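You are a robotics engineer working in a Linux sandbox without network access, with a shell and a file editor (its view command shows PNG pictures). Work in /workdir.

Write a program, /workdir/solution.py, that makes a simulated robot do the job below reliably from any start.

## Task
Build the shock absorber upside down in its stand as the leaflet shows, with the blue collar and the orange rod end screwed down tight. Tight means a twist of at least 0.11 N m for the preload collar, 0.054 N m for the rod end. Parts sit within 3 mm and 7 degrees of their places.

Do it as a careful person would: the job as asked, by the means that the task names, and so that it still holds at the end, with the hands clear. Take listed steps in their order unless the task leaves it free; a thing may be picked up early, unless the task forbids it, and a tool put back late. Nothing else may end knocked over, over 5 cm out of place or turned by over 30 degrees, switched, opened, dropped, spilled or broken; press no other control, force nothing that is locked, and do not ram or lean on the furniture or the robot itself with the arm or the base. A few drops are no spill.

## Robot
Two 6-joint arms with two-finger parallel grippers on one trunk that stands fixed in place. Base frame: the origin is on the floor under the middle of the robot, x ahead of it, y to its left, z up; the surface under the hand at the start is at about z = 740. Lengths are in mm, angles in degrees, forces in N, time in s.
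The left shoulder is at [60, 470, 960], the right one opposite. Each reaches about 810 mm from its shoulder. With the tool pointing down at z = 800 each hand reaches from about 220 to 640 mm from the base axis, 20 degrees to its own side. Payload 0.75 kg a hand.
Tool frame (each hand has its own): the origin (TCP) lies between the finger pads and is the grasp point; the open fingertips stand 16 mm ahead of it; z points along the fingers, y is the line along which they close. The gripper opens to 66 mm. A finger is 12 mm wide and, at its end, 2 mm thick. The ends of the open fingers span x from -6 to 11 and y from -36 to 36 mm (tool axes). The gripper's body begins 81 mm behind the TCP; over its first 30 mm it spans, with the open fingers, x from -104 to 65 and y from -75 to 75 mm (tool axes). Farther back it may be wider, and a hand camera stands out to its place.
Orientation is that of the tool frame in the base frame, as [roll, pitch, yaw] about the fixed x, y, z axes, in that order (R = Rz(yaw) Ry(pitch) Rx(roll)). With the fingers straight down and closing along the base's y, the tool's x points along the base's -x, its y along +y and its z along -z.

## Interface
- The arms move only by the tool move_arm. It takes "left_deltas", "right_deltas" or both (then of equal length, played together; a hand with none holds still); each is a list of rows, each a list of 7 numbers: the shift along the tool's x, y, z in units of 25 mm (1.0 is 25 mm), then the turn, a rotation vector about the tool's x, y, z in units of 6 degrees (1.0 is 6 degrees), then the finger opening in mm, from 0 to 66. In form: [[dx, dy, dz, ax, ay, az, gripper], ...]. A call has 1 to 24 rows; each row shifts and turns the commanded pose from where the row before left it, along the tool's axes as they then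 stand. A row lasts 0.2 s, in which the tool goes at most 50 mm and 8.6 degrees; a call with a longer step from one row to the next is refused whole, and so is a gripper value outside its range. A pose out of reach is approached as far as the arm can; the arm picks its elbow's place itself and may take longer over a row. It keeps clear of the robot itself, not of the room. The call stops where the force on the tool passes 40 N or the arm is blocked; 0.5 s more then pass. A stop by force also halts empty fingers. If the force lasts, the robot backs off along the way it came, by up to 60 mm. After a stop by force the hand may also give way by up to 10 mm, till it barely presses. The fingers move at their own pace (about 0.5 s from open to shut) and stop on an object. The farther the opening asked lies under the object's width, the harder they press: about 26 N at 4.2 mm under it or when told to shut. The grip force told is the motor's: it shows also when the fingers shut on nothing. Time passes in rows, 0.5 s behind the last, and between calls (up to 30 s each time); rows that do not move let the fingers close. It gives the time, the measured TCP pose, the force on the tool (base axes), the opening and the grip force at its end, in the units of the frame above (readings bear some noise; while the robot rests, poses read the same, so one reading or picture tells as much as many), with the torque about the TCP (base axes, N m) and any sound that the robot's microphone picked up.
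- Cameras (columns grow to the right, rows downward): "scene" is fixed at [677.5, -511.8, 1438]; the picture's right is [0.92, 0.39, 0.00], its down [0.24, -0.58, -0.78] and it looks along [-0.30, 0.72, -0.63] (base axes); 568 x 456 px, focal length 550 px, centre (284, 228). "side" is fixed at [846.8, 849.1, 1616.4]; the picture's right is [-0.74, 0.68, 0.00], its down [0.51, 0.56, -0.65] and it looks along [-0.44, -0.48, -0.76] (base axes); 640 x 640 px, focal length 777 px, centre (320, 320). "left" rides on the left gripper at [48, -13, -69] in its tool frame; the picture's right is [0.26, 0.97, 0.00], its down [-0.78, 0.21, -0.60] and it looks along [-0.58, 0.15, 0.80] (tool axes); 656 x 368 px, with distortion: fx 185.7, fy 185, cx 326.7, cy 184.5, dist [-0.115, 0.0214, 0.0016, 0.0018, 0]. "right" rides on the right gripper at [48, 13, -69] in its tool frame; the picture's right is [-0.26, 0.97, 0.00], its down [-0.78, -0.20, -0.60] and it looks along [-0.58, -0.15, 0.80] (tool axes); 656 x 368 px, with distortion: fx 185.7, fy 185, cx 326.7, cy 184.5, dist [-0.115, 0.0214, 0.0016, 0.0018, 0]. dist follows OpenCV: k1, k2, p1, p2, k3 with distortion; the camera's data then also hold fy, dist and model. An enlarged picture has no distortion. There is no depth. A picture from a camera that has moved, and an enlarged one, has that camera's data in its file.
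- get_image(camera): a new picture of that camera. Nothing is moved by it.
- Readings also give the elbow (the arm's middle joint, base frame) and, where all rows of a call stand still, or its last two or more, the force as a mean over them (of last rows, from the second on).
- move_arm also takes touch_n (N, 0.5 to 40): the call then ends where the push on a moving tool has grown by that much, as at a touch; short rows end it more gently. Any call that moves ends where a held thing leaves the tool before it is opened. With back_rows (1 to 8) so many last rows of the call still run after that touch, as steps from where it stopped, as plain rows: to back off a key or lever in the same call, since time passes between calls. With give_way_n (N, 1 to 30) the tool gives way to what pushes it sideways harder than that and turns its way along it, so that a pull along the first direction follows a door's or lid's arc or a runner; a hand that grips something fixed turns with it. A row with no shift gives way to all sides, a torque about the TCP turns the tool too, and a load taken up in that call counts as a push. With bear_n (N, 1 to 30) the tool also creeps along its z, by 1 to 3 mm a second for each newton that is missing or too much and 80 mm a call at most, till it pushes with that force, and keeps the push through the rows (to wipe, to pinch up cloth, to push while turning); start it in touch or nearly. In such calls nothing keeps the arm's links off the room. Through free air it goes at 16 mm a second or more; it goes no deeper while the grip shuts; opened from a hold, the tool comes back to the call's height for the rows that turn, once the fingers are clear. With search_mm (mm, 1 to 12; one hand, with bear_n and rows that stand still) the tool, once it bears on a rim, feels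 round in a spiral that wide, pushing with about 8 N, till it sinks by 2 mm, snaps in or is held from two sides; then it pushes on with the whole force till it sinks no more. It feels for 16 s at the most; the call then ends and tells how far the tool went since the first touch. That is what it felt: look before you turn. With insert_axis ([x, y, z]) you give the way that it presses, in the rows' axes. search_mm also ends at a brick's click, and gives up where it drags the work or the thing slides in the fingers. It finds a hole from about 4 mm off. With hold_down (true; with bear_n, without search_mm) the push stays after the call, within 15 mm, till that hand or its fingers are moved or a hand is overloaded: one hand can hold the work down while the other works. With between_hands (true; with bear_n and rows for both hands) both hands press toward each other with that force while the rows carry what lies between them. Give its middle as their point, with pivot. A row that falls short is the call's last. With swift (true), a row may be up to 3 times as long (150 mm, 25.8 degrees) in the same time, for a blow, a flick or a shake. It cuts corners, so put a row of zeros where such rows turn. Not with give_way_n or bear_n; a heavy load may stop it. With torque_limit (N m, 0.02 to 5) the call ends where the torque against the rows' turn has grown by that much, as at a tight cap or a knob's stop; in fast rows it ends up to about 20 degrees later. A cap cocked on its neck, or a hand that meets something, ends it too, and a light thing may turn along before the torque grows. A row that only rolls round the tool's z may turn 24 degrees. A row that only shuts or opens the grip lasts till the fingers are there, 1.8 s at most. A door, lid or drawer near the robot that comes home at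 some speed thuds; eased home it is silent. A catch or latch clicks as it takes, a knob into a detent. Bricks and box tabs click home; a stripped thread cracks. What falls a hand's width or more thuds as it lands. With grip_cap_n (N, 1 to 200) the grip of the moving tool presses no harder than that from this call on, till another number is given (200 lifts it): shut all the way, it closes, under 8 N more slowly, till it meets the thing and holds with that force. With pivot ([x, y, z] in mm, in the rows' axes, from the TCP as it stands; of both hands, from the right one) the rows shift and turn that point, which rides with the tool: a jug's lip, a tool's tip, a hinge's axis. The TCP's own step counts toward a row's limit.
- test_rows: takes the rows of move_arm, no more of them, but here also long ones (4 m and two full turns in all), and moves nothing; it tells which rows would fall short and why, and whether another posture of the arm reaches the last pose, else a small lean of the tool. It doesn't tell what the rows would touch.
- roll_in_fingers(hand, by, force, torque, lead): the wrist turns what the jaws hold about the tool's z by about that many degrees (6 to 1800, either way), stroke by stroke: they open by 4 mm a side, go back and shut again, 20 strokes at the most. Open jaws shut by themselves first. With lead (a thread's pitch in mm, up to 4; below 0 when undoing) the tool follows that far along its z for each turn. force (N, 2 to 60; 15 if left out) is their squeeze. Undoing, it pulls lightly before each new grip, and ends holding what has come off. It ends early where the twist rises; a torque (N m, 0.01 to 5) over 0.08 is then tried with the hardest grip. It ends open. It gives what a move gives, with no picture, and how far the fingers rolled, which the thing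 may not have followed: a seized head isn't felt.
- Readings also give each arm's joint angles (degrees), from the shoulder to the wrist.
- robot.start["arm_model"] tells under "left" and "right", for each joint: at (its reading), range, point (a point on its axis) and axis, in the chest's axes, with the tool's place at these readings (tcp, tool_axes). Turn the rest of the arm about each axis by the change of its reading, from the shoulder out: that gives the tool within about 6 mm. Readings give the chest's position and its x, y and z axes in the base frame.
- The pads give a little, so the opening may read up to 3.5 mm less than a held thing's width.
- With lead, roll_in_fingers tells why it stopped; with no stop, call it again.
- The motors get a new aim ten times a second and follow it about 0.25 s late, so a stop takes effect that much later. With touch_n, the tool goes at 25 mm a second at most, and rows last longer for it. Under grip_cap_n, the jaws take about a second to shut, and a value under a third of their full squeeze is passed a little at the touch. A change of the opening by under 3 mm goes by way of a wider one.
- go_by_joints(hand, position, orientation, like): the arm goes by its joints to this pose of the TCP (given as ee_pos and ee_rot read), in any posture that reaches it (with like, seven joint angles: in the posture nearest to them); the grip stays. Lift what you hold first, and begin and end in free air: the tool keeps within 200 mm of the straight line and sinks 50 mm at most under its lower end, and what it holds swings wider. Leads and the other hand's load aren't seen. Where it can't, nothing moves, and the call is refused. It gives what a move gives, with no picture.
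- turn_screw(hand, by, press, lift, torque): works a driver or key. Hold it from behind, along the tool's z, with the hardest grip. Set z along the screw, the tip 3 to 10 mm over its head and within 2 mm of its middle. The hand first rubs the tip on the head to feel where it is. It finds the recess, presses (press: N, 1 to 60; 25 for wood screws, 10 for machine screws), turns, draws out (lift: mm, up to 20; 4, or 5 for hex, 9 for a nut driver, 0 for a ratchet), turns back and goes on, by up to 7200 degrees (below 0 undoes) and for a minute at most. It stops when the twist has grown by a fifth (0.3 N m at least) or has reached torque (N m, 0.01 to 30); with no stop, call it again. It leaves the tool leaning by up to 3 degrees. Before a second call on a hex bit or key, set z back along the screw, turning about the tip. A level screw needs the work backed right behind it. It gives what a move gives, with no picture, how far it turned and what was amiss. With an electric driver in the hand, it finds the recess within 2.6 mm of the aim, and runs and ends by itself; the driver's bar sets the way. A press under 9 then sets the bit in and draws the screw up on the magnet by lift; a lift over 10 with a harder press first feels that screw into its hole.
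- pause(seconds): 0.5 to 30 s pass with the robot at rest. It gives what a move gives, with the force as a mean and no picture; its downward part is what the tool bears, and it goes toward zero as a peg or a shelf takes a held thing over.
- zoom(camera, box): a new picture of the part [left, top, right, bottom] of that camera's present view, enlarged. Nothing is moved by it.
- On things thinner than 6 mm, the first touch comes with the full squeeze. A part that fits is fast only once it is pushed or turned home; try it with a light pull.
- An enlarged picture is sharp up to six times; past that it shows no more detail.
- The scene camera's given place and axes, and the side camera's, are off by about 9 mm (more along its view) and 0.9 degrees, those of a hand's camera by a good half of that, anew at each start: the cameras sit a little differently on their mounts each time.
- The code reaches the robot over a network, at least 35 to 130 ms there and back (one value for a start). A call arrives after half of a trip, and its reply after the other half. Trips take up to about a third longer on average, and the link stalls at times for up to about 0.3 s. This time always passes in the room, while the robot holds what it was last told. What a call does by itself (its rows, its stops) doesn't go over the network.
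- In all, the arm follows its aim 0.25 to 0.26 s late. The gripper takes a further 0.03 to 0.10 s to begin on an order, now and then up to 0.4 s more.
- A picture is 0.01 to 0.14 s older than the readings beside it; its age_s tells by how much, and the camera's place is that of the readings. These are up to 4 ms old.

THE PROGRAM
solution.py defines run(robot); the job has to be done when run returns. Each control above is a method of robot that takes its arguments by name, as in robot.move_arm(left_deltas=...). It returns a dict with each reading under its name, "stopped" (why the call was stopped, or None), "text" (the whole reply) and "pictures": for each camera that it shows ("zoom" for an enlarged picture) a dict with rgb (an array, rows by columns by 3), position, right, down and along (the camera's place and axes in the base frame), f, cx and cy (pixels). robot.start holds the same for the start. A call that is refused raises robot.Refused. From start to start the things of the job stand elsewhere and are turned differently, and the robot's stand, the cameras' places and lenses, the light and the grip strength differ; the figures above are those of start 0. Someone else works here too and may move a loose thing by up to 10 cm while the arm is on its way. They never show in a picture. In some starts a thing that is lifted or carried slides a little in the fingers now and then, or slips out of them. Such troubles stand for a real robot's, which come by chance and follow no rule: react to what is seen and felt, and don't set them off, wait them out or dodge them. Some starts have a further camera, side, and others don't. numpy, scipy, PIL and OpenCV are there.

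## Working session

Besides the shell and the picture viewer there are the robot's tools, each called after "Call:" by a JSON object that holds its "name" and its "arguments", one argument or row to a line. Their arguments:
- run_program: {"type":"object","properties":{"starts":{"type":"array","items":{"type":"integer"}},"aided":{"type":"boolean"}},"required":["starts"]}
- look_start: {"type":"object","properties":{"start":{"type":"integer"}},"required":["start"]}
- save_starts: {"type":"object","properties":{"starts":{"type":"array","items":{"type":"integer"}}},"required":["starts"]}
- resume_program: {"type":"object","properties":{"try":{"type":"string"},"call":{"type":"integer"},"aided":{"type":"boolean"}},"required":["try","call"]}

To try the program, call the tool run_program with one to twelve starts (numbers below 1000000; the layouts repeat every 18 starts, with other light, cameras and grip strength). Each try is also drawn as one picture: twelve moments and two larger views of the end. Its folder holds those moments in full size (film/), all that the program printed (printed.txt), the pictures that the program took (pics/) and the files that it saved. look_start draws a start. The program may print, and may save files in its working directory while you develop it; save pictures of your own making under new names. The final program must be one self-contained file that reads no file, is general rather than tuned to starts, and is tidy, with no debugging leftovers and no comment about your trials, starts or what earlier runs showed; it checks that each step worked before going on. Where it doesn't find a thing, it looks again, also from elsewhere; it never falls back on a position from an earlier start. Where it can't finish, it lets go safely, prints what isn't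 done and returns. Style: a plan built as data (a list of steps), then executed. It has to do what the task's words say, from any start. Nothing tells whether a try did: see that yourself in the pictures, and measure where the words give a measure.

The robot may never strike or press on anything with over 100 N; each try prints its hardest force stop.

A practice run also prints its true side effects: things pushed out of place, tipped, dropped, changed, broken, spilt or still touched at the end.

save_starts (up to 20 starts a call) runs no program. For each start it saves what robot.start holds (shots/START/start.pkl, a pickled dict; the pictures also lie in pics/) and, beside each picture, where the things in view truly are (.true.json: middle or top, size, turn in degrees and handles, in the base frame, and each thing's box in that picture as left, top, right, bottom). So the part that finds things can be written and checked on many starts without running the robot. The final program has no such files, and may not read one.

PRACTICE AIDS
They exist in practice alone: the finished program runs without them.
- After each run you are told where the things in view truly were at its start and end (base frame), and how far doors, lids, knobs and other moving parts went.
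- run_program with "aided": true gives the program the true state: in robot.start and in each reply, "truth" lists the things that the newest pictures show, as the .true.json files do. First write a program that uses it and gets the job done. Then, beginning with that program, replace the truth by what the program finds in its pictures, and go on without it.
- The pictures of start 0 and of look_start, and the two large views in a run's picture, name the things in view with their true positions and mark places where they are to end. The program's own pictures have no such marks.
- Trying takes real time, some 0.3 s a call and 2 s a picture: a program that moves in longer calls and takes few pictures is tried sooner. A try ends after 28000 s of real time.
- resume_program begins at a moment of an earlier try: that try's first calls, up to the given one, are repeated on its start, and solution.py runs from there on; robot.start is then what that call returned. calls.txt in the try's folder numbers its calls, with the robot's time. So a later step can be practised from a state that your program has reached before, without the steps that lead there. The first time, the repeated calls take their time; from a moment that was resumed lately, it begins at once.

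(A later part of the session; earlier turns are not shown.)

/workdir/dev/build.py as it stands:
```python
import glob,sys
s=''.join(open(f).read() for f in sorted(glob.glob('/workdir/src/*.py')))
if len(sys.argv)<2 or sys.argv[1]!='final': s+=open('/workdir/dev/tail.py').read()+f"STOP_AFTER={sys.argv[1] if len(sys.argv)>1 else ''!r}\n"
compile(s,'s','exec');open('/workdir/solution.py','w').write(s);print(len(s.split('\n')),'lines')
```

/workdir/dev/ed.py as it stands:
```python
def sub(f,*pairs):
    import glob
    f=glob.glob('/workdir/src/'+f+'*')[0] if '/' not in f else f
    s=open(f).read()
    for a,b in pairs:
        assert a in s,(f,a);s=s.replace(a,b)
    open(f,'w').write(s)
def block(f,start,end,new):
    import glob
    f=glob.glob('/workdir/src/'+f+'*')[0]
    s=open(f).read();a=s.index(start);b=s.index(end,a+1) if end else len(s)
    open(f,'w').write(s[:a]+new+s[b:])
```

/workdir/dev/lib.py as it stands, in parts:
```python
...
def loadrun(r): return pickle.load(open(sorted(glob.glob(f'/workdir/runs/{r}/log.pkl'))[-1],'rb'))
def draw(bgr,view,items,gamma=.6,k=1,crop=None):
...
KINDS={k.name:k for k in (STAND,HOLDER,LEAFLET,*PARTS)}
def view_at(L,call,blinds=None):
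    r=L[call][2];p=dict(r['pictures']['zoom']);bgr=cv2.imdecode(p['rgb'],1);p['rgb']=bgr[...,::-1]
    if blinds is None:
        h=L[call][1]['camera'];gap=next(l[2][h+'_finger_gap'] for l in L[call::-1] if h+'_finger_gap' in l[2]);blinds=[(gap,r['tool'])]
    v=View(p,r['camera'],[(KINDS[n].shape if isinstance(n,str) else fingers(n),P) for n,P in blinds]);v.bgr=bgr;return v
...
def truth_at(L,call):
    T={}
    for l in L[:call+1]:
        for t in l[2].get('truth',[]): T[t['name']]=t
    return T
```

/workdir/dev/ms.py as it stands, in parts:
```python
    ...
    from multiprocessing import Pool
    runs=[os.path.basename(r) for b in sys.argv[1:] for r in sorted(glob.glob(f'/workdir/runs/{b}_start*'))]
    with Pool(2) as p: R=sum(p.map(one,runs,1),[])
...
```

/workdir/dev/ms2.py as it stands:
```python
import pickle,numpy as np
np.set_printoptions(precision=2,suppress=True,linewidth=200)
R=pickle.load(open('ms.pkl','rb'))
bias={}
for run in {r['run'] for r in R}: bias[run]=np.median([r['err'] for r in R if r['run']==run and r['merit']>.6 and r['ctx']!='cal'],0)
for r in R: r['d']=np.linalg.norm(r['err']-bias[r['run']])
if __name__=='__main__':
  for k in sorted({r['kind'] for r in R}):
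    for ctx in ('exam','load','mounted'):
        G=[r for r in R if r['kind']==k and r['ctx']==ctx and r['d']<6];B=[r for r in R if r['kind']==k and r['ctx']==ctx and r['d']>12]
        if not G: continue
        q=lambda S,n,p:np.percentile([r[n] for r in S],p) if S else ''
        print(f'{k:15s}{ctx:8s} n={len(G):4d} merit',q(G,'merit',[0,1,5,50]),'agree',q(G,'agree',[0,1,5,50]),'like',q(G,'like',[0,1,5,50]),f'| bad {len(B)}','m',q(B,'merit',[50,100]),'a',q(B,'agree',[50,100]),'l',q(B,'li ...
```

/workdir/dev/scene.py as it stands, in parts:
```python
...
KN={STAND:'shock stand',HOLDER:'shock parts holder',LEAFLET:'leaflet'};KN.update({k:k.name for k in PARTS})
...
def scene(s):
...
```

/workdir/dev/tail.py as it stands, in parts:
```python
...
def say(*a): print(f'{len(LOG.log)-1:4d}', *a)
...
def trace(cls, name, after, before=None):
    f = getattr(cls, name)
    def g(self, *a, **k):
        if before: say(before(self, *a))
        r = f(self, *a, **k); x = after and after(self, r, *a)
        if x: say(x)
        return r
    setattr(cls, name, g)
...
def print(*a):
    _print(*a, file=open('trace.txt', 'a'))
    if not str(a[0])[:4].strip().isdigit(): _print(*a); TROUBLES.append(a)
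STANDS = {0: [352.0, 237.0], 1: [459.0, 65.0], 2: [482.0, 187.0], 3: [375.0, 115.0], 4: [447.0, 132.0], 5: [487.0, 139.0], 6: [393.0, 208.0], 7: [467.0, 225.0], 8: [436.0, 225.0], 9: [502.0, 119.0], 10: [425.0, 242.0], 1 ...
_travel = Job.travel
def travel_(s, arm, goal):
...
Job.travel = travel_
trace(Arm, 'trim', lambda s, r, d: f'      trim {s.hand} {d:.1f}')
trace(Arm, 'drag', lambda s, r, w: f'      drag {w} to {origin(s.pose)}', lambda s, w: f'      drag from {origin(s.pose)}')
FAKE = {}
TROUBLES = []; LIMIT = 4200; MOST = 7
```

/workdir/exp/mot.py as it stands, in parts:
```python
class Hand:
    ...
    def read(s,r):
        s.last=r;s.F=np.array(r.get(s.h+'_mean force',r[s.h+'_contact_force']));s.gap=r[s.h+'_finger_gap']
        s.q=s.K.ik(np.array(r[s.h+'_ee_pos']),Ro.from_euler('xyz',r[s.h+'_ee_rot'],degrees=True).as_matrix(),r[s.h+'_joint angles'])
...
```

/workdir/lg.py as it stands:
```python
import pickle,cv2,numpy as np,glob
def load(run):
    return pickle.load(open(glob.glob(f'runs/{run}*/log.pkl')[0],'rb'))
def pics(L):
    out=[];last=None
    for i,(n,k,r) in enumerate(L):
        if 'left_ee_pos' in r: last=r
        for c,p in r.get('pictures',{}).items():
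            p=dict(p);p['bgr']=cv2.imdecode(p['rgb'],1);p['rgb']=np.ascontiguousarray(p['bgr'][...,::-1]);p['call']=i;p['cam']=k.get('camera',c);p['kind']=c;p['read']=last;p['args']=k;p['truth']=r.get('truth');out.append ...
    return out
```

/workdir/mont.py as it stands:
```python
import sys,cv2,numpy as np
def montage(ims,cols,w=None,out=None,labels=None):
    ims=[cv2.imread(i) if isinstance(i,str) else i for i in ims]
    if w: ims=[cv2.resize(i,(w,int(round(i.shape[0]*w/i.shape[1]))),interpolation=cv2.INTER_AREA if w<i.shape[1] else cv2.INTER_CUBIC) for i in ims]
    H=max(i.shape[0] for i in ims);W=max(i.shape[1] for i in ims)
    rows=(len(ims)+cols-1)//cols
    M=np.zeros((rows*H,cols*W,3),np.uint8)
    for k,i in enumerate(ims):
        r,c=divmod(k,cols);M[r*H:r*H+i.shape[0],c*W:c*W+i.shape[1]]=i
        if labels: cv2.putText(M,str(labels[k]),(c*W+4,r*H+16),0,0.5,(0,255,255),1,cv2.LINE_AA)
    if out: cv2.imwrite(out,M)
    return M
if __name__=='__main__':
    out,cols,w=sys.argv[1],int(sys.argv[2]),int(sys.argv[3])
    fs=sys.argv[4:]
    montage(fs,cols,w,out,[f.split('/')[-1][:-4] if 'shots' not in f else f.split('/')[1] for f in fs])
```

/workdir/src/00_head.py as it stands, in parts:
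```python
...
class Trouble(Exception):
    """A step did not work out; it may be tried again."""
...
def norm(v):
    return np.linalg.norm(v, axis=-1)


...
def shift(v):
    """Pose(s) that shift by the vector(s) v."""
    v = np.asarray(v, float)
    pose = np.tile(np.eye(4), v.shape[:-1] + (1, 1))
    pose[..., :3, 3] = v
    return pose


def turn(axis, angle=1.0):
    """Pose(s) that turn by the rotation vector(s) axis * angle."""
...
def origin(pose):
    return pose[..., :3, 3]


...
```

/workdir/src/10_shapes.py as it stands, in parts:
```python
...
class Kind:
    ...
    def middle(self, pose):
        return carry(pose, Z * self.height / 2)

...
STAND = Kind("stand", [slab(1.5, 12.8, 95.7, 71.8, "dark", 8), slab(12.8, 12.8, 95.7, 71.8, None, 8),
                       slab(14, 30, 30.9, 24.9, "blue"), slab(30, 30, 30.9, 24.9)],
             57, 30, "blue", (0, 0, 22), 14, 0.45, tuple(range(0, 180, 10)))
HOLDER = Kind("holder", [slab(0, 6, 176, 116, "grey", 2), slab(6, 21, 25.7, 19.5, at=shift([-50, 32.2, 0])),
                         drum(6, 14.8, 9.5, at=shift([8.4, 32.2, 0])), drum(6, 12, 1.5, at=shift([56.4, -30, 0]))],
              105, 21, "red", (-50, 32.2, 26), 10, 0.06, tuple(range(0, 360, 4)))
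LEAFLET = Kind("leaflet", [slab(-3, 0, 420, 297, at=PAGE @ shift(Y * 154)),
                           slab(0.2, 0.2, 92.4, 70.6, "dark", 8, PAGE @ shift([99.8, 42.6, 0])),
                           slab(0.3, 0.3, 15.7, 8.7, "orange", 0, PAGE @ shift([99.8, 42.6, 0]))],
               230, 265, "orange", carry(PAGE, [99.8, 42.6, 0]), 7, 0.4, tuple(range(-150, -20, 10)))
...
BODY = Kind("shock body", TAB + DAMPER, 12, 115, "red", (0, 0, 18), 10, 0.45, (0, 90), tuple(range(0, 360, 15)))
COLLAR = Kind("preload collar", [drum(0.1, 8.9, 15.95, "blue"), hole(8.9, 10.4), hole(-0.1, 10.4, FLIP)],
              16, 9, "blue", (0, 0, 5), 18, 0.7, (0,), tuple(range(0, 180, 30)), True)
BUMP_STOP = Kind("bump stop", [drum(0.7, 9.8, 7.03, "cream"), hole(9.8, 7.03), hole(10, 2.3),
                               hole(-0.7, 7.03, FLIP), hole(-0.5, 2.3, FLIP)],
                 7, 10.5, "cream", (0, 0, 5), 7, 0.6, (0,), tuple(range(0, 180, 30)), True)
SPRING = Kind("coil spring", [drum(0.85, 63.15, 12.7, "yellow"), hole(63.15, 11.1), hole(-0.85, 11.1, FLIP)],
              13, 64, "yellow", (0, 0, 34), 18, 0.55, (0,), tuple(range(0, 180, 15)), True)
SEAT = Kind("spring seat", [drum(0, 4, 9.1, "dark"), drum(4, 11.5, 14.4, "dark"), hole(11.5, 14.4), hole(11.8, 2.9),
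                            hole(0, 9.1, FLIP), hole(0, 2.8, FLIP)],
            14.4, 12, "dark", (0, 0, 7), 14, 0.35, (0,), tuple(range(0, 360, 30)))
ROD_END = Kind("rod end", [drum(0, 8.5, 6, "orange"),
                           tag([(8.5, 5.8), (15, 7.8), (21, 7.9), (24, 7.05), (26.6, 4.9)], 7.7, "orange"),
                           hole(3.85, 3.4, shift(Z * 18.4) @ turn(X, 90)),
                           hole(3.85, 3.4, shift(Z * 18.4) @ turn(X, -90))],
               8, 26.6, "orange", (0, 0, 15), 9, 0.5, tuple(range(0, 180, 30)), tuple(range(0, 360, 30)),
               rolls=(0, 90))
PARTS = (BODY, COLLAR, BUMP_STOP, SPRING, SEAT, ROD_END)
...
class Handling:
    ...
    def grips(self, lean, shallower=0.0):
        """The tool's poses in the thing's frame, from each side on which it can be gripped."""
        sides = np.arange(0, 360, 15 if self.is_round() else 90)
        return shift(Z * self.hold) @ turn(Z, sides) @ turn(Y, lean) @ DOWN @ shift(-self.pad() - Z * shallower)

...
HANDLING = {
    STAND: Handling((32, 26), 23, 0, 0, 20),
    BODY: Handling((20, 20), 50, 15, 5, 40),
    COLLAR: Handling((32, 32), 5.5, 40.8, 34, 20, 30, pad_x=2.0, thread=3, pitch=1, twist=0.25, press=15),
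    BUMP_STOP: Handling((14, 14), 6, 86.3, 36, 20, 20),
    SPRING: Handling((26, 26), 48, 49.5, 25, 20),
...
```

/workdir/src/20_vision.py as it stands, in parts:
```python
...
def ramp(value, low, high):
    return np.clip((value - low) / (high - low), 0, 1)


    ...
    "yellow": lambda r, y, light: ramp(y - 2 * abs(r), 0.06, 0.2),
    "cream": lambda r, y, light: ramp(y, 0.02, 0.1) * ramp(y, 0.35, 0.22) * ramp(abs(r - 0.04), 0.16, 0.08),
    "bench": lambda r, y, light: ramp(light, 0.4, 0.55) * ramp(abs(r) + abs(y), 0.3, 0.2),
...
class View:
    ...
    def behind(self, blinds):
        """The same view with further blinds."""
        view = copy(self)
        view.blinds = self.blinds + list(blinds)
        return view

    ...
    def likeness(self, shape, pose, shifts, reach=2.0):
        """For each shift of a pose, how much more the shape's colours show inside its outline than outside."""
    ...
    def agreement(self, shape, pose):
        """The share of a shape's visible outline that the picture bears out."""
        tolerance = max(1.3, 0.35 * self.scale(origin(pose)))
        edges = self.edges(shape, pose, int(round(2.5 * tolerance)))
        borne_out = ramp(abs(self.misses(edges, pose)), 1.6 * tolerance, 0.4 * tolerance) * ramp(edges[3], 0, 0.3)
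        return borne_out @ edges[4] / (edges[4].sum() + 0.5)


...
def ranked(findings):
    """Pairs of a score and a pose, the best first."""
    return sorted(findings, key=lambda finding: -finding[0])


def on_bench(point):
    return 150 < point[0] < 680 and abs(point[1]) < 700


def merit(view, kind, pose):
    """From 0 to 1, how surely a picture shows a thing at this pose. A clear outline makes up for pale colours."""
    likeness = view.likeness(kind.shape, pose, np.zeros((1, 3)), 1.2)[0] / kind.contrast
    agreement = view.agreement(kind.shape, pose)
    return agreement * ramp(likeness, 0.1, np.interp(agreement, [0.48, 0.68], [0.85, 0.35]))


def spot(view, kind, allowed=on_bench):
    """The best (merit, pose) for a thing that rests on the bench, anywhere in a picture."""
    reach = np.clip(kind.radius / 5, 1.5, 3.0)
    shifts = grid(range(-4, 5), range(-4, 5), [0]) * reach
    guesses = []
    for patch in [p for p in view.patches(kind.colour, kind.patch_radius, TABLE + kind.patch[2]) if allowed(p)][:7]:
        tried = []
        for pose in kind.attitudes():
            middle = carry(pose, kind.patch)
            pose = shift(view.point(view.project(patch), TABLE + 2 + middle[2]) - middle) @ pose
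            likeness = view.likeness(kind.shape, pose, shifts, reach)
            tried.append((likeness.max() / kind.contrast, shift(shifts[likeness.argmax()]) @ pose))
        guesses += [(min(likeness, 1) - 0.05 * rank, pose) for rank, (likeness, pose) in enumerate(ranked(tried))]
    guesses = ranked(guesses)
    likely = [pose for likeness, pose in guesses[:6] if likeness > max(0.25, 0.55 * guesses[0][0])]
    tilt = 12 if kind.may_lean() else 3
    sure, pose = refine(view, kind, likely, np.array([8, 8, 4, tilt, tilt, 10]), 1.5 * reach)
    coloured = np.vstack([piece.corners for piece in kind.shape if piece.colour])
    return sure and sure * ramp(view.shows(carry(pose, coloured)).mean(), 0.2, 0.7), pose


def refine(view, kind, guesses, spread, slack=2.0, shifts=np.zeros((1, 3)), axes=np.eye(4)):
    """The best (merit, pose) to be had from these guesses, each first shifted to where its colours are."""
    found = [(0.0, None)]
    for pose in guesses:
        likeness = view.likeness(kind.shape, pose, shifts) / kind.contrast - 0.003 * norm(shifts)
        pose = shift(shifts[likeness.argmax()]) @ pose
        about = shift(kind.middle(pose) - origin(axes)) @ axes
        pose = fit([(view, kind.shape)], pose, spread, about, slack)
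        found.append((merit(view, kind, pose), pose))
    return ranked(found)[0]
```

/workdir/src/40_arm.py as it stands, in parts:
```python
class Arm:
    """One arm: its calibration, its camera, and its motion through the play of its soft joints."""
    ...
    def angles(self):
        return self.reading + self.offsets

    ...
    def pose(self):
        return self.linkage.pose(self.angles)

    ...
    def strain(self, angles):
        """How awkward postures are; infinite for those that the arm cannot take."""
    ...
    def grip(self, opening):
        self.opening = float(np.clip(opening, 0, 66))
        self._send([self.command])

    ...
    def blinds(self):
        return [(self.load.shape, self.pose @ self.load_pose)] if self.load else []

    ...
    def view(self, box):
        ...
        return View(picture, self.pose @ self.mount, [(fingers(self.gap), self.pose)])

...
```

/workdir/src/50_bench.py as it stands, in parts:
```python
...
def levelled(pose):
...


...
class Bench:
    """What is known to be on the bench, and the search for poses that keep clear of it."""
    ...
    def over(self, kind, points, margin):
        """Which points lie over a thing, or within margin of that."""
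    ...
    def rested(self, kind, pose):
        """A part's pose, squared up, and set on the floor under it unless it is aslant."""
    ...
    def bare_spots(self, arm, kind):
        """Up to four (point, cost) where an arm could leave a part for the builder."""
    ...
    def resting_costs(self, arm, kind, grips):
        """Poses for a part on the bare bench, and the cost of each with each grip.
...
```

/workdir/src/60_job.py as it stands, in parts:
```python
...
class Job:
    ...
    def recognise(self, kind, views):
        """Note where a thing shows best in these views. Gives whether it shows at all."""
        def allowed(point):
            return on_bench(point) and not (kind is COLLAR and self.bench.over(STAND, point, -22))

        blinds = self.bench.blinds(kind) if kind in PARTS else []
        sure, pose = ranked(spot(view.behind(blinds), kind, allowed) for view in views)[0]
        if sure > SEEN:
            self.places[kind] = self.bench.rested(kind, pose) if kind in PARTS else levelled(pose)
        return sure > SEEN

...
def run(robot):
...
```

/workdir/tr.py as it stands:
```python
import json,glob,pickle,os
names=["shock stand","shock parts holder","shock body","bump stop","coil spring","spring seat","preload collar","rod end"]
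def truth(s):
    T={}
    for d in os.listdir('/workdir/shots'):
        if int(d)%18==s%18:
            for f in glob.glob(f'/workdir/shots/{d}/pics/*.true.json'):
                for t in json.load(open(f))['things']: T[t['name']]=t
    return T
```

```bash
cd /workdir/dev; export OMP_NUM_THREADS=1 OPENBLAS_NUM_THREADS=1; cat scene.py; sed -i 's/50, 15, 5, 40)/50, 15, 5, 35)/' ../src/10_shapes.py; cat > t4.py <<'EOF'
from scene import *
for s in (14,13,17,0,3):
    J,B,A=scene(s);B.places.pop(BODY)
    for a in A:
        for lean in (-45,-60):
            g=HANDLING[BODY].grips(lean)[:1];T,c=B.resting_costs(a,BODY,g);i=c.argmin();q=a.linkage.angles(T[i]@g[0])
            print(s,a.hand,lean,origin(T[i]),round(c.min(),1),'strain',a.strain(q).round(1),q.round(),[round(x[1],1) for x in B.bare_spots(a,BODY)])
print(A[0].linkage.low,A[0].linkage.high)
EOF
python t4.py
```

```text
from lib import *
import tr
st=loadrun('023_start54')[0][2];st['pictures']={c:dict(p,rgb=cv2.imdecode(p['rgb'],1)) for c,p in st['pictures'].items()}
class R:
    start=st
    def get_image(s,camera): return st
LF={0:(343,601,-89),1:(421,516,-89),2:(442,505,-90),10:(393,585,-89),13:(400,423,-86)}
KN={STAND:'shock stand',HOLDER:'shock parts holder',LEAFLET:'leaflet'};KN.update({k:k.name for k in PARTS})
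def desc(t):
    if not np.isfinite(t.cost): return 'inf'
    return f"{t.arm.hand[0]}{'' if t.direct else 'R'}{t.cost:.1f}(l{angle_between(axis_of(t.grip),-Z):.0f})"
def scene(s):
    T=tr.truth(s);B=Bench();A=[Arm(R(),h) for h in ('left','right')]
    for k,n in KN.items():
        t=T.get(n)
        if t is None and k is LEAFLET and s in LF: t=dict(centre=[*LF[s][:2],873],yaw=LF[s][2],tilt=0)
        if t is None: continue
        Rm=turn(Z,t['yaw'])
        if t['tilt']>80: Rm=turn(Z,{1:15,8:90,11:85}[s])@turn(Y,90)
        B.places[k]=shift(np.array(t['centre'])+.3*Z)@Rm@shift(-Z*k.height/2)
    pts=[];room=np.minimum(B.CELLS[:,0]-min(t['centre'][0] for t in T.values())+30,100)
    for n,t in T.items():
        if n not in KN.values() and 'size' in t:
            l=carry(inverse(shift(t['centre'])@turn(Z,t['yaw'])),B.CELLS)[:,:2];d=norm(np.maximum(abs(l)-np.array(t['size'][:2])/2,0));room=np.minimum(room,d);c=B.CELLS[d==0][::3];pts+=[c+12*Z]+([c+42*Z] if t['size'][2]>20 else [])
    B.clutter=np.vstack(pts+[np.zeros((0,3))]);B.room=room;out=[];t0=time.time();B.builder=A[0];J=Job(R());J.bench=B;J.places=B.places;J.arms=A
    d=A[0].distance(origin(B.places[STAND]))
    if HOLDER not in B.places: B.places[HOLDER]=levelled(B.places[BODY]@shift([50,-32,0]))
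    return J,B,A
14 left -45 [535. 255. 740.] inf strain 5.8 [ -33.  -46.   99.   97.   23. -122.] [np.float64(4.7), np.float64(4.8), np.float64(4.9), np.float64(4.9)]
14 left -60 [535. 255. 740.] inf strain 7.6 [ -36.  -42.  105.  128.   40. -155.] [np.float64(4.7), np.float64(4.8), np.float64(4.9), np.float64(4.9)]
14 right -45 [275. -40. 740.] 6.7 strain 1.3 [  50.  -20.   43.   33.   98. -135.] [np.float64(5.4), np.float64(6.1), np.float64(6.5), np.float64(7.9)]
14 right -60 [275. -40. 740.] 7.5 strain 2.1 [  42.  -26.   66.   56.   83. -133.] [np.float64(5.4), np.float64(6.1), np.float64(6.5), np.float64(7.9)]
13 left -45 [335. 100. 740.] 6.0 strain 1.3 [ -68.  -25.   55.   34.   92. -137.] [np.float64(4.8), np.float64(4.9), np.float64(5.1), np.float64(5.1)]
13 left -60 [335. 100. 740.] 8.8 strain 1.6 [ -71.  -15.   44.   43.  105. -136.] [np.float64(4.8), np.float64(4.9), np.float64(5.1), np.float64(5.1)]
13 right -45 [325.  45. 740.] 8.4 strain 1.6 [ 77. -27.  59. -53.  60. 106.] [np.float64(6.8), np.float64(6.8), np.float64(7.9), np.float64(8.7)]
13 right -60 [325.  45. 740.] 9.6 strain 2.9 [  45.  -26.   66.   74.   60. -122.] [np.float64(6.8), np.float64(6.8), np.float64(7.9), np.float64(8.7)]
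17 left -45 [260.  90. 740.] 5.8 strain 1.2 [-54. -20.  45. -18. 107. 157.] [np.float64(4.6), np.float64(4.7), np.float64(4.7), np.float64(4.8)]
17 left -60 [260. 140. 740.] 6.0 strain 1.3 [-50. -17.  47. -19. 117. 161.] [np.float64(4.6), np.float64(4.7), np.float64(4.7), np.float64(4.8)]
17 right -45 [260.  90. 740.] 7.6 strain 1.8 [  58.  -30.   65.   58.   48. -100.] [np.float64(5.8), np.float64(6.9), np.float64(7.3), np.float64(7.6)]
17 right -60 [260.  90. 740.] 9.1 strain 3.2 [  54.  -27.   69.   80.   53. -122.] [np.float64(5.8), np.float64(6.9), np.float64(7.3), np.float64(7.6)]
0 left -45 [455. 170. 740.] 5.9 strain 1.4 [-23. -18.  40. -35.  97. 131.] [np.float64(4.4), np.float64(4.8), np.float64(5.6), np.float64(5.6)]
0 left -60 [460. 290. 740.] 7.2 strain 1.6 [ -42.  -20.   53.   41.  102. -141.] [np.float64(4.4), np.float64(4.8), np.float64(5.6), np.float64(5.6)]
0 right -45 [295. -35. 740.] 9.0 strain 1.5 [  45.  -30.   65.   45.   76. -125.] [np.float64(7.5), np.float64(7.8), np.float64(8.4), np.float64(8.8)]
0 right -60 [295. -35. 740.] 9.5 strain 2.0 [  41.  -23.   60.   55.   86. -131.] [np.float64(7.5), np.float64(7.8), np.float64(8.4), np.float64(8.8)]
3 left -45 [270. 115. 740.] 5.4 strain 1.2 [ -67.  -24.   52.   16.  104. -159.] [np.float64(4.1), np.float64(4.6), np.float64(4.7), np.float64(5.0)]
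3 left -60 [270.  65. 740.] 9.9 strain 2.0 [-46. -14.  41. -41. 108. 138.] [np.float64(4.1), np.float64(4.6), np.float64(4.7), np.float64(5.0)]
3 right -45 [310.   5. 740.] 6.7 strain 2.0 [  47.  -36.   77.   60.   52. -113.] [np.float64(4.7), np.float64(5.3), np.float64(5.9), np.float64(6.7)]
3 right -60 [265. -45. 740.] 8.7 strain 2.1 [  43.  -27.   70.   57.   82. -135.] [np.float64(4.7), np.float64(5.3), np.float64(5.9), np.float64(6.7)]
[-175.   -182.8    -9.19 -175.   -105.04 -175.  ] [175.    -8.8  166.81 175.   125.96 175.  ]
```

```bash
cd /workdir/dev; export OMP_NUM_THREADS=1 OPENBLAS_NUM_THREADS=1; cat > sv.py <<'EOF'
# replay of the first survey: merit of the true thing / best wrong place
from lib import *
TN={'stand':'shock stand','holder':'shock parts holder'}
def one(run):
    L=loadrun(run);st=[int(l[:4]) for l in open(f'/workdir/runs/{run}/trace.txt') if ' STEP ' in l]
    views=[view_at(L,c) for c in range(st[2]+1,st[3]+1) if L[c][0]=='zoom'];T=truth_at(L,st[3]);B=Bench();o=[]
    for kind in (STAND,HOLDER,LEAFLET,BODY,SPRING,COLLAR,ROD_END,SEAT,BUMP_STOP):
        t=T.get(TN.get(kind.name,kind.name));c=np.array(t['centre']) if t else np.zeros(3)
        ok=lambda p:on_bench(p) and not (kind is COLLAR and B.over(STAND,p,-22));bl=B.blinds(kind) if kind in PARTS else []
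        F=ranked(spot(v.behind(bl),kind,ok) for v in views);sure,pose=F[0]
        wrong=[(m,kind.middle(P)) for m,P in F if P is not None and norm(kind.middle(P)-c)>25]
        B.places[kind]=B.rested(kind,pose) if kind in PARTS else levelled(pose)
        e=norm(kind.middle(pose)-c);o.append(f"{kind.name.split()[-1]} {sure:.2f}{'!!' if e>20 else ''}/{wrong[0][0] if wrong else 0:.2f}")
    return run[:3]+run[9:].rjust(4)+' '+' '.join(o).replace('0.','.')
if __name__=='__main__':
    from multiprocessing import Pool
    runs=[os.path.basename(r) for b in sys.argv[1:] for r in sorted(glob.glob(f'/workdir/runs/{b}_start*'))]
    with Pool(2) as p:
        for x in p.imap(one,runs): print(x,flush=True)
EOF
time python sv.py 025 027 028
```

```text
< truncated: earlier output is in /tmp/bash_jobs.1000/2291ce08c484/stdout >
lder .76/.38 leaflet .88!!/.00 body .84/.31 spring .89/.03 collar .96/.37 end .82/.15 seat .91/.70 stop .84/.77
025  73 stand .96/.08 holder .85/.00 leaflet .88/.00 body .85/.00 spring .87/.59 collar .93/.50 end .76/.58 seat .94/.74 stop .92/.66
025  74 stand .93/.18 holder .87/.20 leaflet .89/.02 body .84/.11 spring .84/.62 collar .94/.33 end .90/.44 seat .93/.63 stop .86/.76
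025  75 stand .94/.05 holder .80/.08 leaflet .88/.00 body .83/.65 spring .95/.20 collar .96/.44 end .68/.29 seat .92/.61 stop .89/.75
025  76 stand .96/.18 holder .92/.05 leaflet .90/.00 body .81/.00 spring .87/.38 collar .94/.37 end .82/.34 seat .93/.65 stop .86/.76
025  77 stand .92/.21 holder .83/.00 leaflet .90/.00 body .87/.00 spring .88/.31 collar .95/.19 end .79/.00 seat .93/.48 stop .95/.78
025  80 stand .95/.11 holder .86/.00 leaflet .87/.00 body .88/.00 spring .88/.24 collar .94/.55 end .84/.17 seat .94/.28 stop .76/.68
025  81 stand .94/.10 holder .81/.00 leaflet .89/.01 body .83/.00 spring .88/.24 collar .93/.24 end .76/.14 seat .89/.43 stop .91/.76
025  83 stand .95/.06 holder .81/.02 leaflet .87/.02 body .81/.02 spring .90/.37 collar .95/.26 end .77/.33 seat .94/.75 stop .90/.77
025  85 stand .91/.02 holder .84/.13 leaflet .91/.02 body .84/.35 spring .86/.22 collar .95/.31 end .78/.31 seat .91/.74 stop .85/.74
025  86 stand .98/.06 holder .85/.11 leaflet .89/.02 body .84/.31 spring .85/.53 collar .95/.57 end .84/.40 seat .85/.77 stop .86/.72
025  89 stand .90/.11 holder .84/.35 leaflet .68/.02 body .79/.29 spring .82/.66 collar .94/.69 end .82/.07 seat .95/.43 stop .80/.47
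027 104 stand .98/.15 holder .85/.15 leaflet .92/.02 body .83/.44 spring .87/.46 collar .95/.75 end .84/.36 seat .85/.74 stop .85/.77
027  73 stand .96/.07 holder .87/.00 leaflet .89/.00 body .83/.00 spring .82/.33 collar .93/.31 end .77/.44 seat .94/.74 stop .93/.73
027  78 stand .91/.21 holder .85/.44 leaflet .84/.02 body .81/.35 spring .88/.17 collar .95/.41 end .84/.17 seat .92/.70 stop .94/.69
027  79 stand .93/.17 holder .82/.42 leaflet .88/.02 body .82/.21 spring .90/.38 collar .94/.34 end .76/.16 seat .94/.42 stop .86/.80
027  81 stand .93/.25 holder .81/.00 leaflet .89/.00 body .83/.00 spring .89/.39 collar .94/.20 end .74/.38 seat .90/.74 stop .90/.80
027  82 stand .89/.18 holder .80/.34 leaflet .91/.02 body .82/.67 spring .87/.13 collar .94/.20 end .75/.12 seat .94/.75 stop .91/.77
027  84 stand .94/.14 holder .81/.11 leaflet .84/.00 body .82/.18 spring .91/.27 collar .95/.40 end .86/.13 seat .95/.45 stop .88/.70
027  85 stand .90/.02 holder .86/.12 leaflet .90/.02 body .85/.02 spring .87/.29 collar .96/.48 end .81/.39 seat .91/.75 stop .82/.72
027  87 stand .95/.18 holder .87/.05 leaflet .90/.02 body .86/.04 spring .87/.06 collar .96/.35 end .81/.23 seat .94/.73 stop .91/.30
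027  88 stand .95/.10 holder .84/.06 leaflet .85/.00 body .83/.03 spring .88/.30 collar .95/.47 end .85/.28 seat .94/.70 stop .87/.73
027  89 stand .89/.13 holder .87/.32 leaflet .75/.01 body .83/.16 spring .83/.69 collar .94/.67 end .80/.06 seat .95/.74 stop .83/.48
027  90 stand .90/.28 holder .76/.38 leaflet .70/.01 body .85/.30 spring .91/.32 collar .96/.59 end .72/.11 seat .91/.74 stop .84!!/.84
028 108 stand .90/.12 holder .77/.39 leaflet .82/.02 body .83/.31 spring .92/.27 collar .96/.62 end .76/.09 seat .91/.53 stop .82/.76
028 110 stand .95/.11 holder .87/.09 leaflet .90/.02 body .82/.15 spring .88/.44 collar .94/.19 end .86/.67 seat .91/.41 stop .87/.82
028 111 stand .96/.06 holder .78/.18 leaflet .88/.00 body .80/.58 spring .93/.32 collar .96/.42 end .67/.52 seat .92/.67 stop .90/.79
028 112 stand .95/.17 holder .87/.00 leaflet .85/.00 body .81/.00 spring .91/.39 collar .95/.37 end .81/.42 seat .94/.63 stop .87/.77
028 113 stand .88/.06 holder .80/.00 leaflet .90/.00 body .84/.00 spring .90/.36 collar .95/.34 end .74/.00 seat .93/.70 stop .90/.77
028 114 stand .91/.14 holder .80/.42 leaflet .85/.00 body .84/.30 spring .87/.09 collar .95/.38 end .82/.19 seat .91/.45 stop .94/.81
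Still running in the background as job /tmp/bash_jobs.1000/2291ce08c484 (pid 7688).
```

```bash
kill -- -$(cat /tmp/bash_jobs.1000/2291ce08c484/pid); cd /workdir/dev; export OMP_NUM_THREADS=1 OPENBLAS_NUM_THREADS=1; cat > e3.py <<'EOF'
from ed import *
sub('20',('def merit(view, kind, pose):','def merit(view, kind, pose, palest):'),
('''    """From 0 to 1, how surely a picture shows a thing at this pose. A clear outline makes up for pale colours."""''',
'''    """From 0 to 1, how surely a picture shows a thing at this pose.

    Where the outline is clear, glare may leave as little of its colour as the share palest.
    """'''),('[0.85, 0.35]','[0.85, palest]'),
('tilt, tilt, 10]), 1.5 * reach)','tilt, tilt, 10]), 1.5 * reach, palest=0.85)'),
('axes=np.eye(4)):','axes=np.eye(4), palest=0.35):'),('merit(view, kind, pose), pose','merit(view, kind, pose, palest), pose'))
EOF
python e3.py; sed -i 's/^    runs=.*/    runs=[os.path.basename(r) for b in sys.argv[1:] for r in sorted(glob.glob(f"\/workdir\/runs\/{b}*"))]/' sv.py; time python sv.py 027_start90 027_start104 028
```

```text
027  90 stand .73/.18 holder .76/.38 leaflet .62/.01 body .85/.30 spring .91/.14 collar .96/.30 end .48/.11 seat .69/.31 stop .76/.47
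027 104 stand .80/.15 holder .85/.15 leaflet .91/.02 body .83/.45 spring .87/.29 collar .95/.44 end .65/.22 seat .66/.60 stop .75/.29
028 108 stand .67/.12 holder .77/.39 leaflet .82/.02 body .81/.31 spring .92/.13 collar .96/.31 end .64/.09 seat .86/.28 stop .79/.40
028 110 stand .77/.10 holder .87/.09 leaflet .79/.02 body .80/.15 spring .88/.24 collar .94/.12 end .86/.22 seat .73/.21 stop .85/.48
028 111 stand .78/.06 holder .78/.18 leaflet .88/.00 body .80/.48 spring .93/.31 collar .96/.31 end .59/.21 seat .92/.51 stop .86/.48
028 112 stand .69/.16 holder .87/.00 leaflet .82/.00 body .81/.00 spring .91/.33 collar .57/.32 end .73/.25 seat .87/.47 stop .69/.44
028 113 stand .71/.06 holder .80/.00 leaflet .86/.00 body .80/.00 spring .90/.25 collar .95/.27 end .52/.00 seat .74/.42 stop .90/.38
028 114 stand .71/.12 holder .80/.42 leaflet .76/.00 body .84/.30 spring .87/.09 collar .92/.30 end .81/.14 seat .78/.30 stop .90/.19
028 116 stand .69/.05 holder .85/.00 leaflet .81/.01 body .88/.00 spring .86/.18 collar .68/.38 end .86/.14 seat .89/.25 stop .49/.42
028 118 stand .65/.18 holder .81/.42 leaflet .71/.02 body .83/.37 spring .86/.12 collar .94/.25 end .75/.16 seat .88/.36 stop .74/.48
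028 119 stand .75/.09 holder .81/.02 leaflet .85/.01 body .79/.30 spring .77/.23 collar .95/.16 end .75/.16 seat .89/.42 stop .84/.40
028 121 stand .85/.00 holder .88/.08 leaflet .85/.02 body .83/.42 spring .93/.19 collar .96/.29 end .77/.21 seat .80/.65 stop .87/.58
028 122 stand .83/.11 holder .81/.16 leaflet .83/.02 body .82/.59 spring .88/.30 collar .95/.33 end .67/.37 seat .63/.50 stop .84/.39
028 123 stand .94/.12 holder .85/.04 leaflet .85/.02 body .85/.03 spring .87/.22 collar .91/.32 end .77/.08 seat .90/.35 stop .85/.21
real	4m35.420s
user	8m57.045s
sys	0m0.549s
```

```bash
cd /workdir/dev; export OMP_NUM_THREADS=1 OPENBLAS_NUM_THREADS=1; cat > sv2.py <<'EOF'
from lib import *
TN={'stand':'shock stand','holder':'shock parts holder'}
def one(run):
    L=loadrun(run);st=[int(l[:4]) for l in open(f'/workdir/runs/{run}/trace.txt') if ' STEP ' in l]
    calls=[c for c in range(st[2]+1,st[3]+1) if L[c][0]=='zoom'];views=[view_at(L,c) for c in calls];T=truth_at(L,st[3]);B=Bench();o=[]
    for kind in (STAND,BODY,SPRING,COLLAR,ROD_END,SEAT,BUMP_STOP):
        t=T.get(TN.get(kind.name,kind.name));c=np.array(t['centre']) if t else np.zeros(3)
        ok=lambda p:on_bench(p) and not (kind is COLLAR and B.over(STAND,p,-22));bl=B.blinds(kind) if kind in PARTS else []
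        F=[]
        for call,v in zip(calls,views):
            v=v.behind(bl);m,P=spot(v,kind,ok);F.append((m,P))
            if P is not None and m>.1:
                im=draw(v.bgr,v,[(kind.shape,P)],.7,crop=(kind.middle(P),1.3*np.hypot(kind.radius,kind.height/2)+8,160))
                o.append(dict(run=run,call=call,kind=kind.name,m=m,P=P,d=norm(kind.middle(P)-c),a=v.agreement(kind.shape,P),l=v.likeness(kind.shape,P,np.zeros((1,3)),1.2)[0]/kind.contrast,im=im,near=min(T,key=lambda n:norm(np.array(T[n].get('centre',[0,0,0]))-kind.middle(P)))))
        sure,pose=ranked(F)[0];B.places[kind]=B.rested(kind,pose) if kind in PARTS else levelled(pose)
    return o
if __name__=='__main__':
    from multiprocessing import Pool
    runs=[os.path.basename(r) for b in sys.argv[1:] for r in sorted(glob.glob(f"/workdir/runs/{b}*"))]
    with Pool(2) as p: pickle.dump(sum(p.map(one,runs,1),[]),open('sv.pkl','wb'))
EOF
time python sv2.py 025 027 028
```

```text
real	8m53.765s
user	17m31.197s
sys	0m5.443s
```

```bash
cd /workdir/dev; export OMP_NUM_THREADS=1 OPENBLAS_NUM_THREADS=1; cat > sv3.py <<'EOF'
from lib import *
S=pickle.load(open('sv.pkl','rb'));ims=[];lab=[]
for k in ('spring seat','bump stop','shock body','rod end'):
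    W=sorted([s for s in S if s['kind']==k and s['d']>25],key=lambda s:-s['m'])[:10 if k[0:2] in('sp','bu') else 5]
    ims+=[s['im'] for s in W];lab+=[f"{s['run'][9:]} {s['m']:.2f}" for s in W];print(k,[s['near'] for s in W])
for k in ('spring seat','bump stop'):
    G=sorted([max([s for s in S if s['kind']==k and s['d']<25 and s['run']==r],key=lambda s:s['m']) for r in {s['run'] for s in S}],key=lambda s:s['m'])[:5]
    ims+=[s['im'] for s in G];lab+=[f"{s['run'][9:]} a{s['a']:.2f} l{s['l']:.2f}" for s in G]
montage(ims,10,160,'/workdir/v/a.jpg',lab)
for k in KINDS:
    out={n:[] for n in ('max','top2','top3','sq')}
    for r in sorted({s['run'] for s in S}):
        F=[s for s in S if s['kind']==k and s['run']==r]
        if not F: continue
        mid=[KINDS[k].middle(s['P']) for s in F];ms=[sorted([t['m'] for t,b in zip(F,mid) if norm(a-b)<10]+[0,0],reverse=True) for a in mid]
        for n,f in dict(max=lambda m:m[0],top2=lambda m:m[0]+m[1],top3=lambda m:sum(m[:3]),sq=lambda m:norm(np.array(m))).items():
            out[n].append(max([f(m) for m,s in zip(ms,F) if s['d']>25]+[0])/max([f(m) for m,s in zip(ms,F) if s['d']<25]))
    if out['max']: print(k,*[f'{n} {np.sort(v)[-3:]}' for n,v in out.items()])
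EOF
python sv3.py
```

```text
spring seat ['leaflet', 'transmitter battery', 'nylon mount block', 'leaflet', 'nylon mount block', 'leaflet', 'nylon mount block', 'nylon mount block', 'temperature dial', 'transmitter battery']
bump stop ['coil spring', 'coil spring', 'preload collar', 'right front truck wheel', 'shock stand', 'rod end', 'coil spring', 'rod end', 'rod end', 'coil spring']
shock body ['transmitter battery', 'throttle lever', 'transmitter battery', 'transmitter battery', 'transmitter battery']
rod end ['leaflet', 'leaflet', 'leaflet', 'leaflet', 'leaflet']
stand max [0.24 0.25 0.28] top2 [0.14 0.15 0.18] top3 [0.1  0.1  0.13] sq [0.13 0.14 0.14]
shock body max [0.7  0.72 0.77] top2 [0.52 0.58 0.7 ] top3 [0.35 0.47 0.56] sq [0.32 0.41 0.57]
preload collar max [0.48 0.56 0.56] top2 [0.47 0.49 0.51] top3 [0.43 0.44 0.51] sq [0.4  0.44 0.46]
bump stop max [0.71 0.72 0.85] top2 [0.64 0.64 0.71] top3 [0.45 0.46 0.48] sq [0.4  0.45 0.46]
coil spring max [0.49 0.63 0.67] top2 [0.45 0.48 0.56] top3 [0.34 0.34 0.38] sq [0.39 0.45 0.48]
spring seat max [0.86 0.9  0.94] top2 [0.44 0.46 0.48] top3 [0.3  0.31 0.32] sq [0.42 0.44 0.46]
rod end max [0.38 0.42 0.55] top2 [0.34 0.42 0.45] top3 [0.24 0.29 0.31] sq [0.25 0.27 0.29]
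```

View /workdir/v/a.jpg

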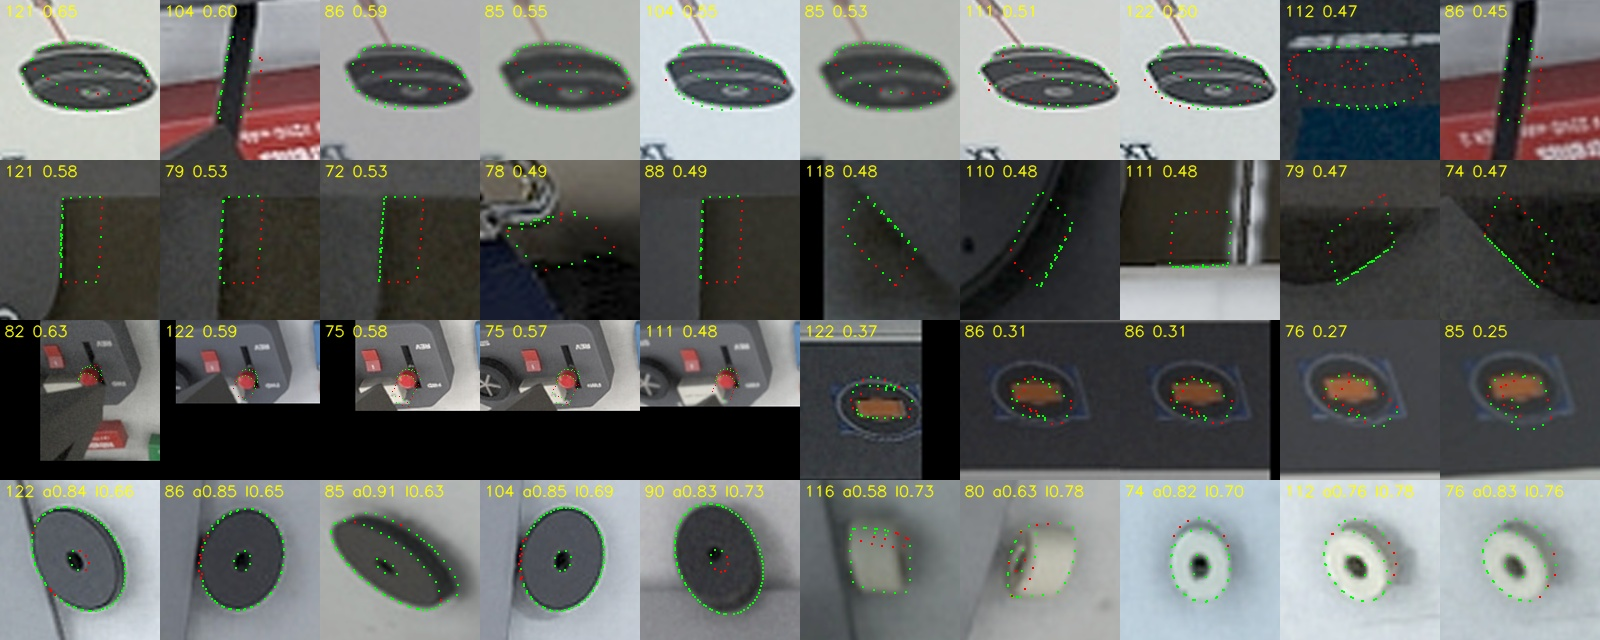

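```bash
cd /workdir/dev; export OMP_NUM_THREADS=1 OPENBLAS_NUM_THREADS=1; cat > e4.py <<'EOF'
from ed import *
sub('20',('''    "cream": lambda r, y, light: ramp(y, 0.02, 0.1) * ramp(y, 0.35, 0.22) * ramp(abs(r - 0.04), 0.16, 0.08),''',
'''    "cream": lambda r, y, light: (np.interp(y, [0.02, 0.1, 0.22, 0.35], [0, 1, 1, 0])
                                  * ramp(abs(r - 0.04), 0.16, 0.08) * ramp(light, 0.15, 0.3)),'''))
sub('60',('"""Note where a thing shows best in these views. Gives whether it shows at all."""','"""Note where these views best agree that a thing is. Gives whether it shows at all."""'),
('''        blinds = self.bench.blinds(kind) if kind in PARTS else []
        sure, pose = ranked(spot(view.behind(blinds), kind, allowed) for view in views)[0]
''','''        def support(finding):
            return sum([sure for sure, pose in found if norm(kind.middle(pose - finding[1])) < 10][:3]) + finding[0]

        blinds = self.bench.blinds(kind) if kind in PARTS else []
        if kind in PARTS and LEAFLET in self.places:
            blinds.append((LEAFLET.shape, self.places[LEAFLET]))
        found = [each for each in ranked(spot(view.behind(blinds), kind, allowed) for view in views) if each[0]]
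        sure, pose = max(found, key=support, default=(0, None))
'''))
s=open('tail.py').read()
a=s.index('_travel = Job.travel');b=s.index("trace(Arm, 'trim'")
s=s[:a]+'''_move = Arm.move
def move_(arm, goal, step=25.0):
    if arm.load and step == 10 and 'truth' in LOG.start:
        t = next((t for l in LOG.log for t in l[2].get('truth', []) if t['name'] == 'shock stand'))
        layout = min(STANDS, key=lambda k: norm(np.array(STANDS[k]) - t['centre'][:2]))
        if arm.load in FAKE.get(layout, []):
            FAKE[layout].remove(arm.load); a = 1.7 * layout + len(FAKE[layout]); side = (6 + 6 * (arm.load is BODY)) * np.array([np.cos(a), np.sin(a), -.5])
            _move(arm, shift(side) @ goal @ turn(Y, 7), 10); say('   !! FAKE DROP', arm.load.name, origin(arm.pose))
            arm.grip(arm.gap + 6); _move(arm, shift(Z * 45) @ arm.pose); arm.grip(0); raise Trouble('fake drop')
    _move(arm, goal, step)
Arm.move = move_
'''+s[b:]
s=s.replace('FAKE = {}','FAKE = {1: [BODY], 7: [BODY], 9: [BODY], 12: [BODY], 16: [ROD_END], 17: [SPRING, SEAT], 6: [COLLAR, BUMP_STOP, ROD_END], 15: [SPRING, ROD_END]}').replace('LIMIT = 4200; MOST = 7','LIMIT = 4000; MOST = 8')
open('tail.py','w').write(s)
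EOF
python e4.py; grep -n "def carry" -A5 ../src/00_head.py; python lint.py | grep -v unused; (python mock.py "range(0,18,2)" > /tmp/a.txt 2>&1 & python mock.py "range(1,18,2)" > /tmp/b.txt 2>&1; wait); cat /tmp/a.txt /tmp/b.txt | cut -c1-150
```

```text
76:def carry(pose, points):
77-    """Points given in the frame(s) pose, in the outer frame."""
78-    points = np.asarray(points, float)
79-    if points.ndim == 1:
80-        return pose[..., :3, :3] @ points + origin(pose)
81-    return points @ np.swapaxes(pose[..., :3, :3], -1, -2) + origin(pose)[..., None, :]
0 ok calls 326 rows 2072 cpu 41 detours []
2 ok calls 374 rows 2597 cpu 63 detours [85]
4 ok calls 340 rows 2283 cpu 35 detours []
6 ok calls 296 rows 1863 cpu 20 detours []
8 ok calls 377 rows 2600 cpu 52 detours []
10 ok calls 308 rows 1878 cpu 24 detours [84]
12 ok calls 279 rows 1594 cpu 15 detours []
14 ok calls 370 rows 2540 cpu 47 detours [86]
16 ok calls 374 rows 2544 cpu 48 detours [87]
1 ok calls 364 rows 2668 cpu 50 detours []
3 ok calls 342 rows 2239 cpu 41 detours [83]
5 ok calls 300 rows 2007 cpu 31 detours []
7 ok calls 284 rows 1748 cpu 25 detours []
9 ok calls 358 rows 2603 cpu 51 detours []
11 ok calls 362 rows 2508 cpu 45 detours []
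13 ok calls 349 rows 2524 cpu 56 detours [115]
15 ok calls 300 rows 1965 cpu 25 detours []
17 ok calls 325 rows 2021 cpu 26 detours [114]
```

```bash
cd /workdir/dev; export OMP_NUM_THREADS=1 OPENBLAS_NUM_THREADS=1; python ms.py 025 027 028; python ms2.py | grep "bump\|body"; cat > t5.py <<'EOF'
from scene import *
for run in ('028_start116','027_start104'):
    L=loadrun(run);s=[int(l[:4]) for l in open(f'/workdir/runs/{run}/trace.txt') if ' STEP ' in l]
    views=[view_at(L,c) for c in range(s[2]+1,s[3]+1) if L[c][0]=='zoom'];T=truth_at(L,s[3]);J=Job(R())
    for k in (STAND,HOLDER,LEAFLET,BODY,SPRING,COLLAR,ROD_END,SEAT,BUMP_STOP): print(J.recognise(k,views),(k.middle(J.places[k])-T[KN[k]]['centre']).round(),end=' ')
    print(J.recognise(SEAT,[]))
EOF
python t5.py; python build.py; cp -r ../src ../snap/src029
```

```text
5501
bump stop      exam     n= 150 merit [0.22 0.47 0.5  0.91] agree [0.47 0.48 0.5  0.9 ] like [0.51 1.01 1.24 1.46] | bad 0 m  a  l 
bump stop      load     n= 215 merit [0.05 0.2  0.49 0.88] agree [0.3  0.44 0.49 0.87] like [0.1  0.51 1.   1.33] | bad 0 m  a  l 
bump stop      mounted  n=  30 merit [0.71 0.71 0.73 0.81] agree [0.7  0.71 0.73 0.81] like [1.08 1.08 1.09 1.34] | bad 1 m [0.09 0.09] a [0.33 0.33] l [0.31 0.31]
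shock body     exam     n= 158 merit [0.15 0.19 0.47 0.8 ] agree [0.21 0.28 0.47 0.79] like [0.49 0.55 0.76 1.36] | bad 5 m [0.2  0.39] a [0.27 0.39] l [0.74 1.05]
shock body     load     n= 284 merit [0.06 0.11 0.48 0.8 ] agree [0.21 0.32 0.54 0.8 ] like [0.19 0.33 0.67 1.05] | bad 10 m [0.18 0.4 ] a [0.27 0.4 ] l [0.74 1.01]
shock body     mounted  n=  34 merit [0.8  0.8  0.82 0.9 ] agree [0.79 0.8  0.82 0.91] like [0.96 0.97 1.   1.23] | bad 0 m  a  l 
True [0. 7. 0.] True [ 2.  8. -0.] True [-0. 15. -0.] True [ 3.  5. -0.] True [1. 7. 0.] True [4. 6. 0.] True [2. 5. 0.] True [3. 5. 0.] True [2. 8. 1.] False
True [4. 4. 0.] True [ 6.  4. -0.] True [ 0. 10. -0.] True [ 6.  4. -0.] True [8. 5. 0.] True [6. 1. 0.] True [3. 5. 0.] True [5. 3. 0.] True [4. 1. 0.] False
1981 lines
```

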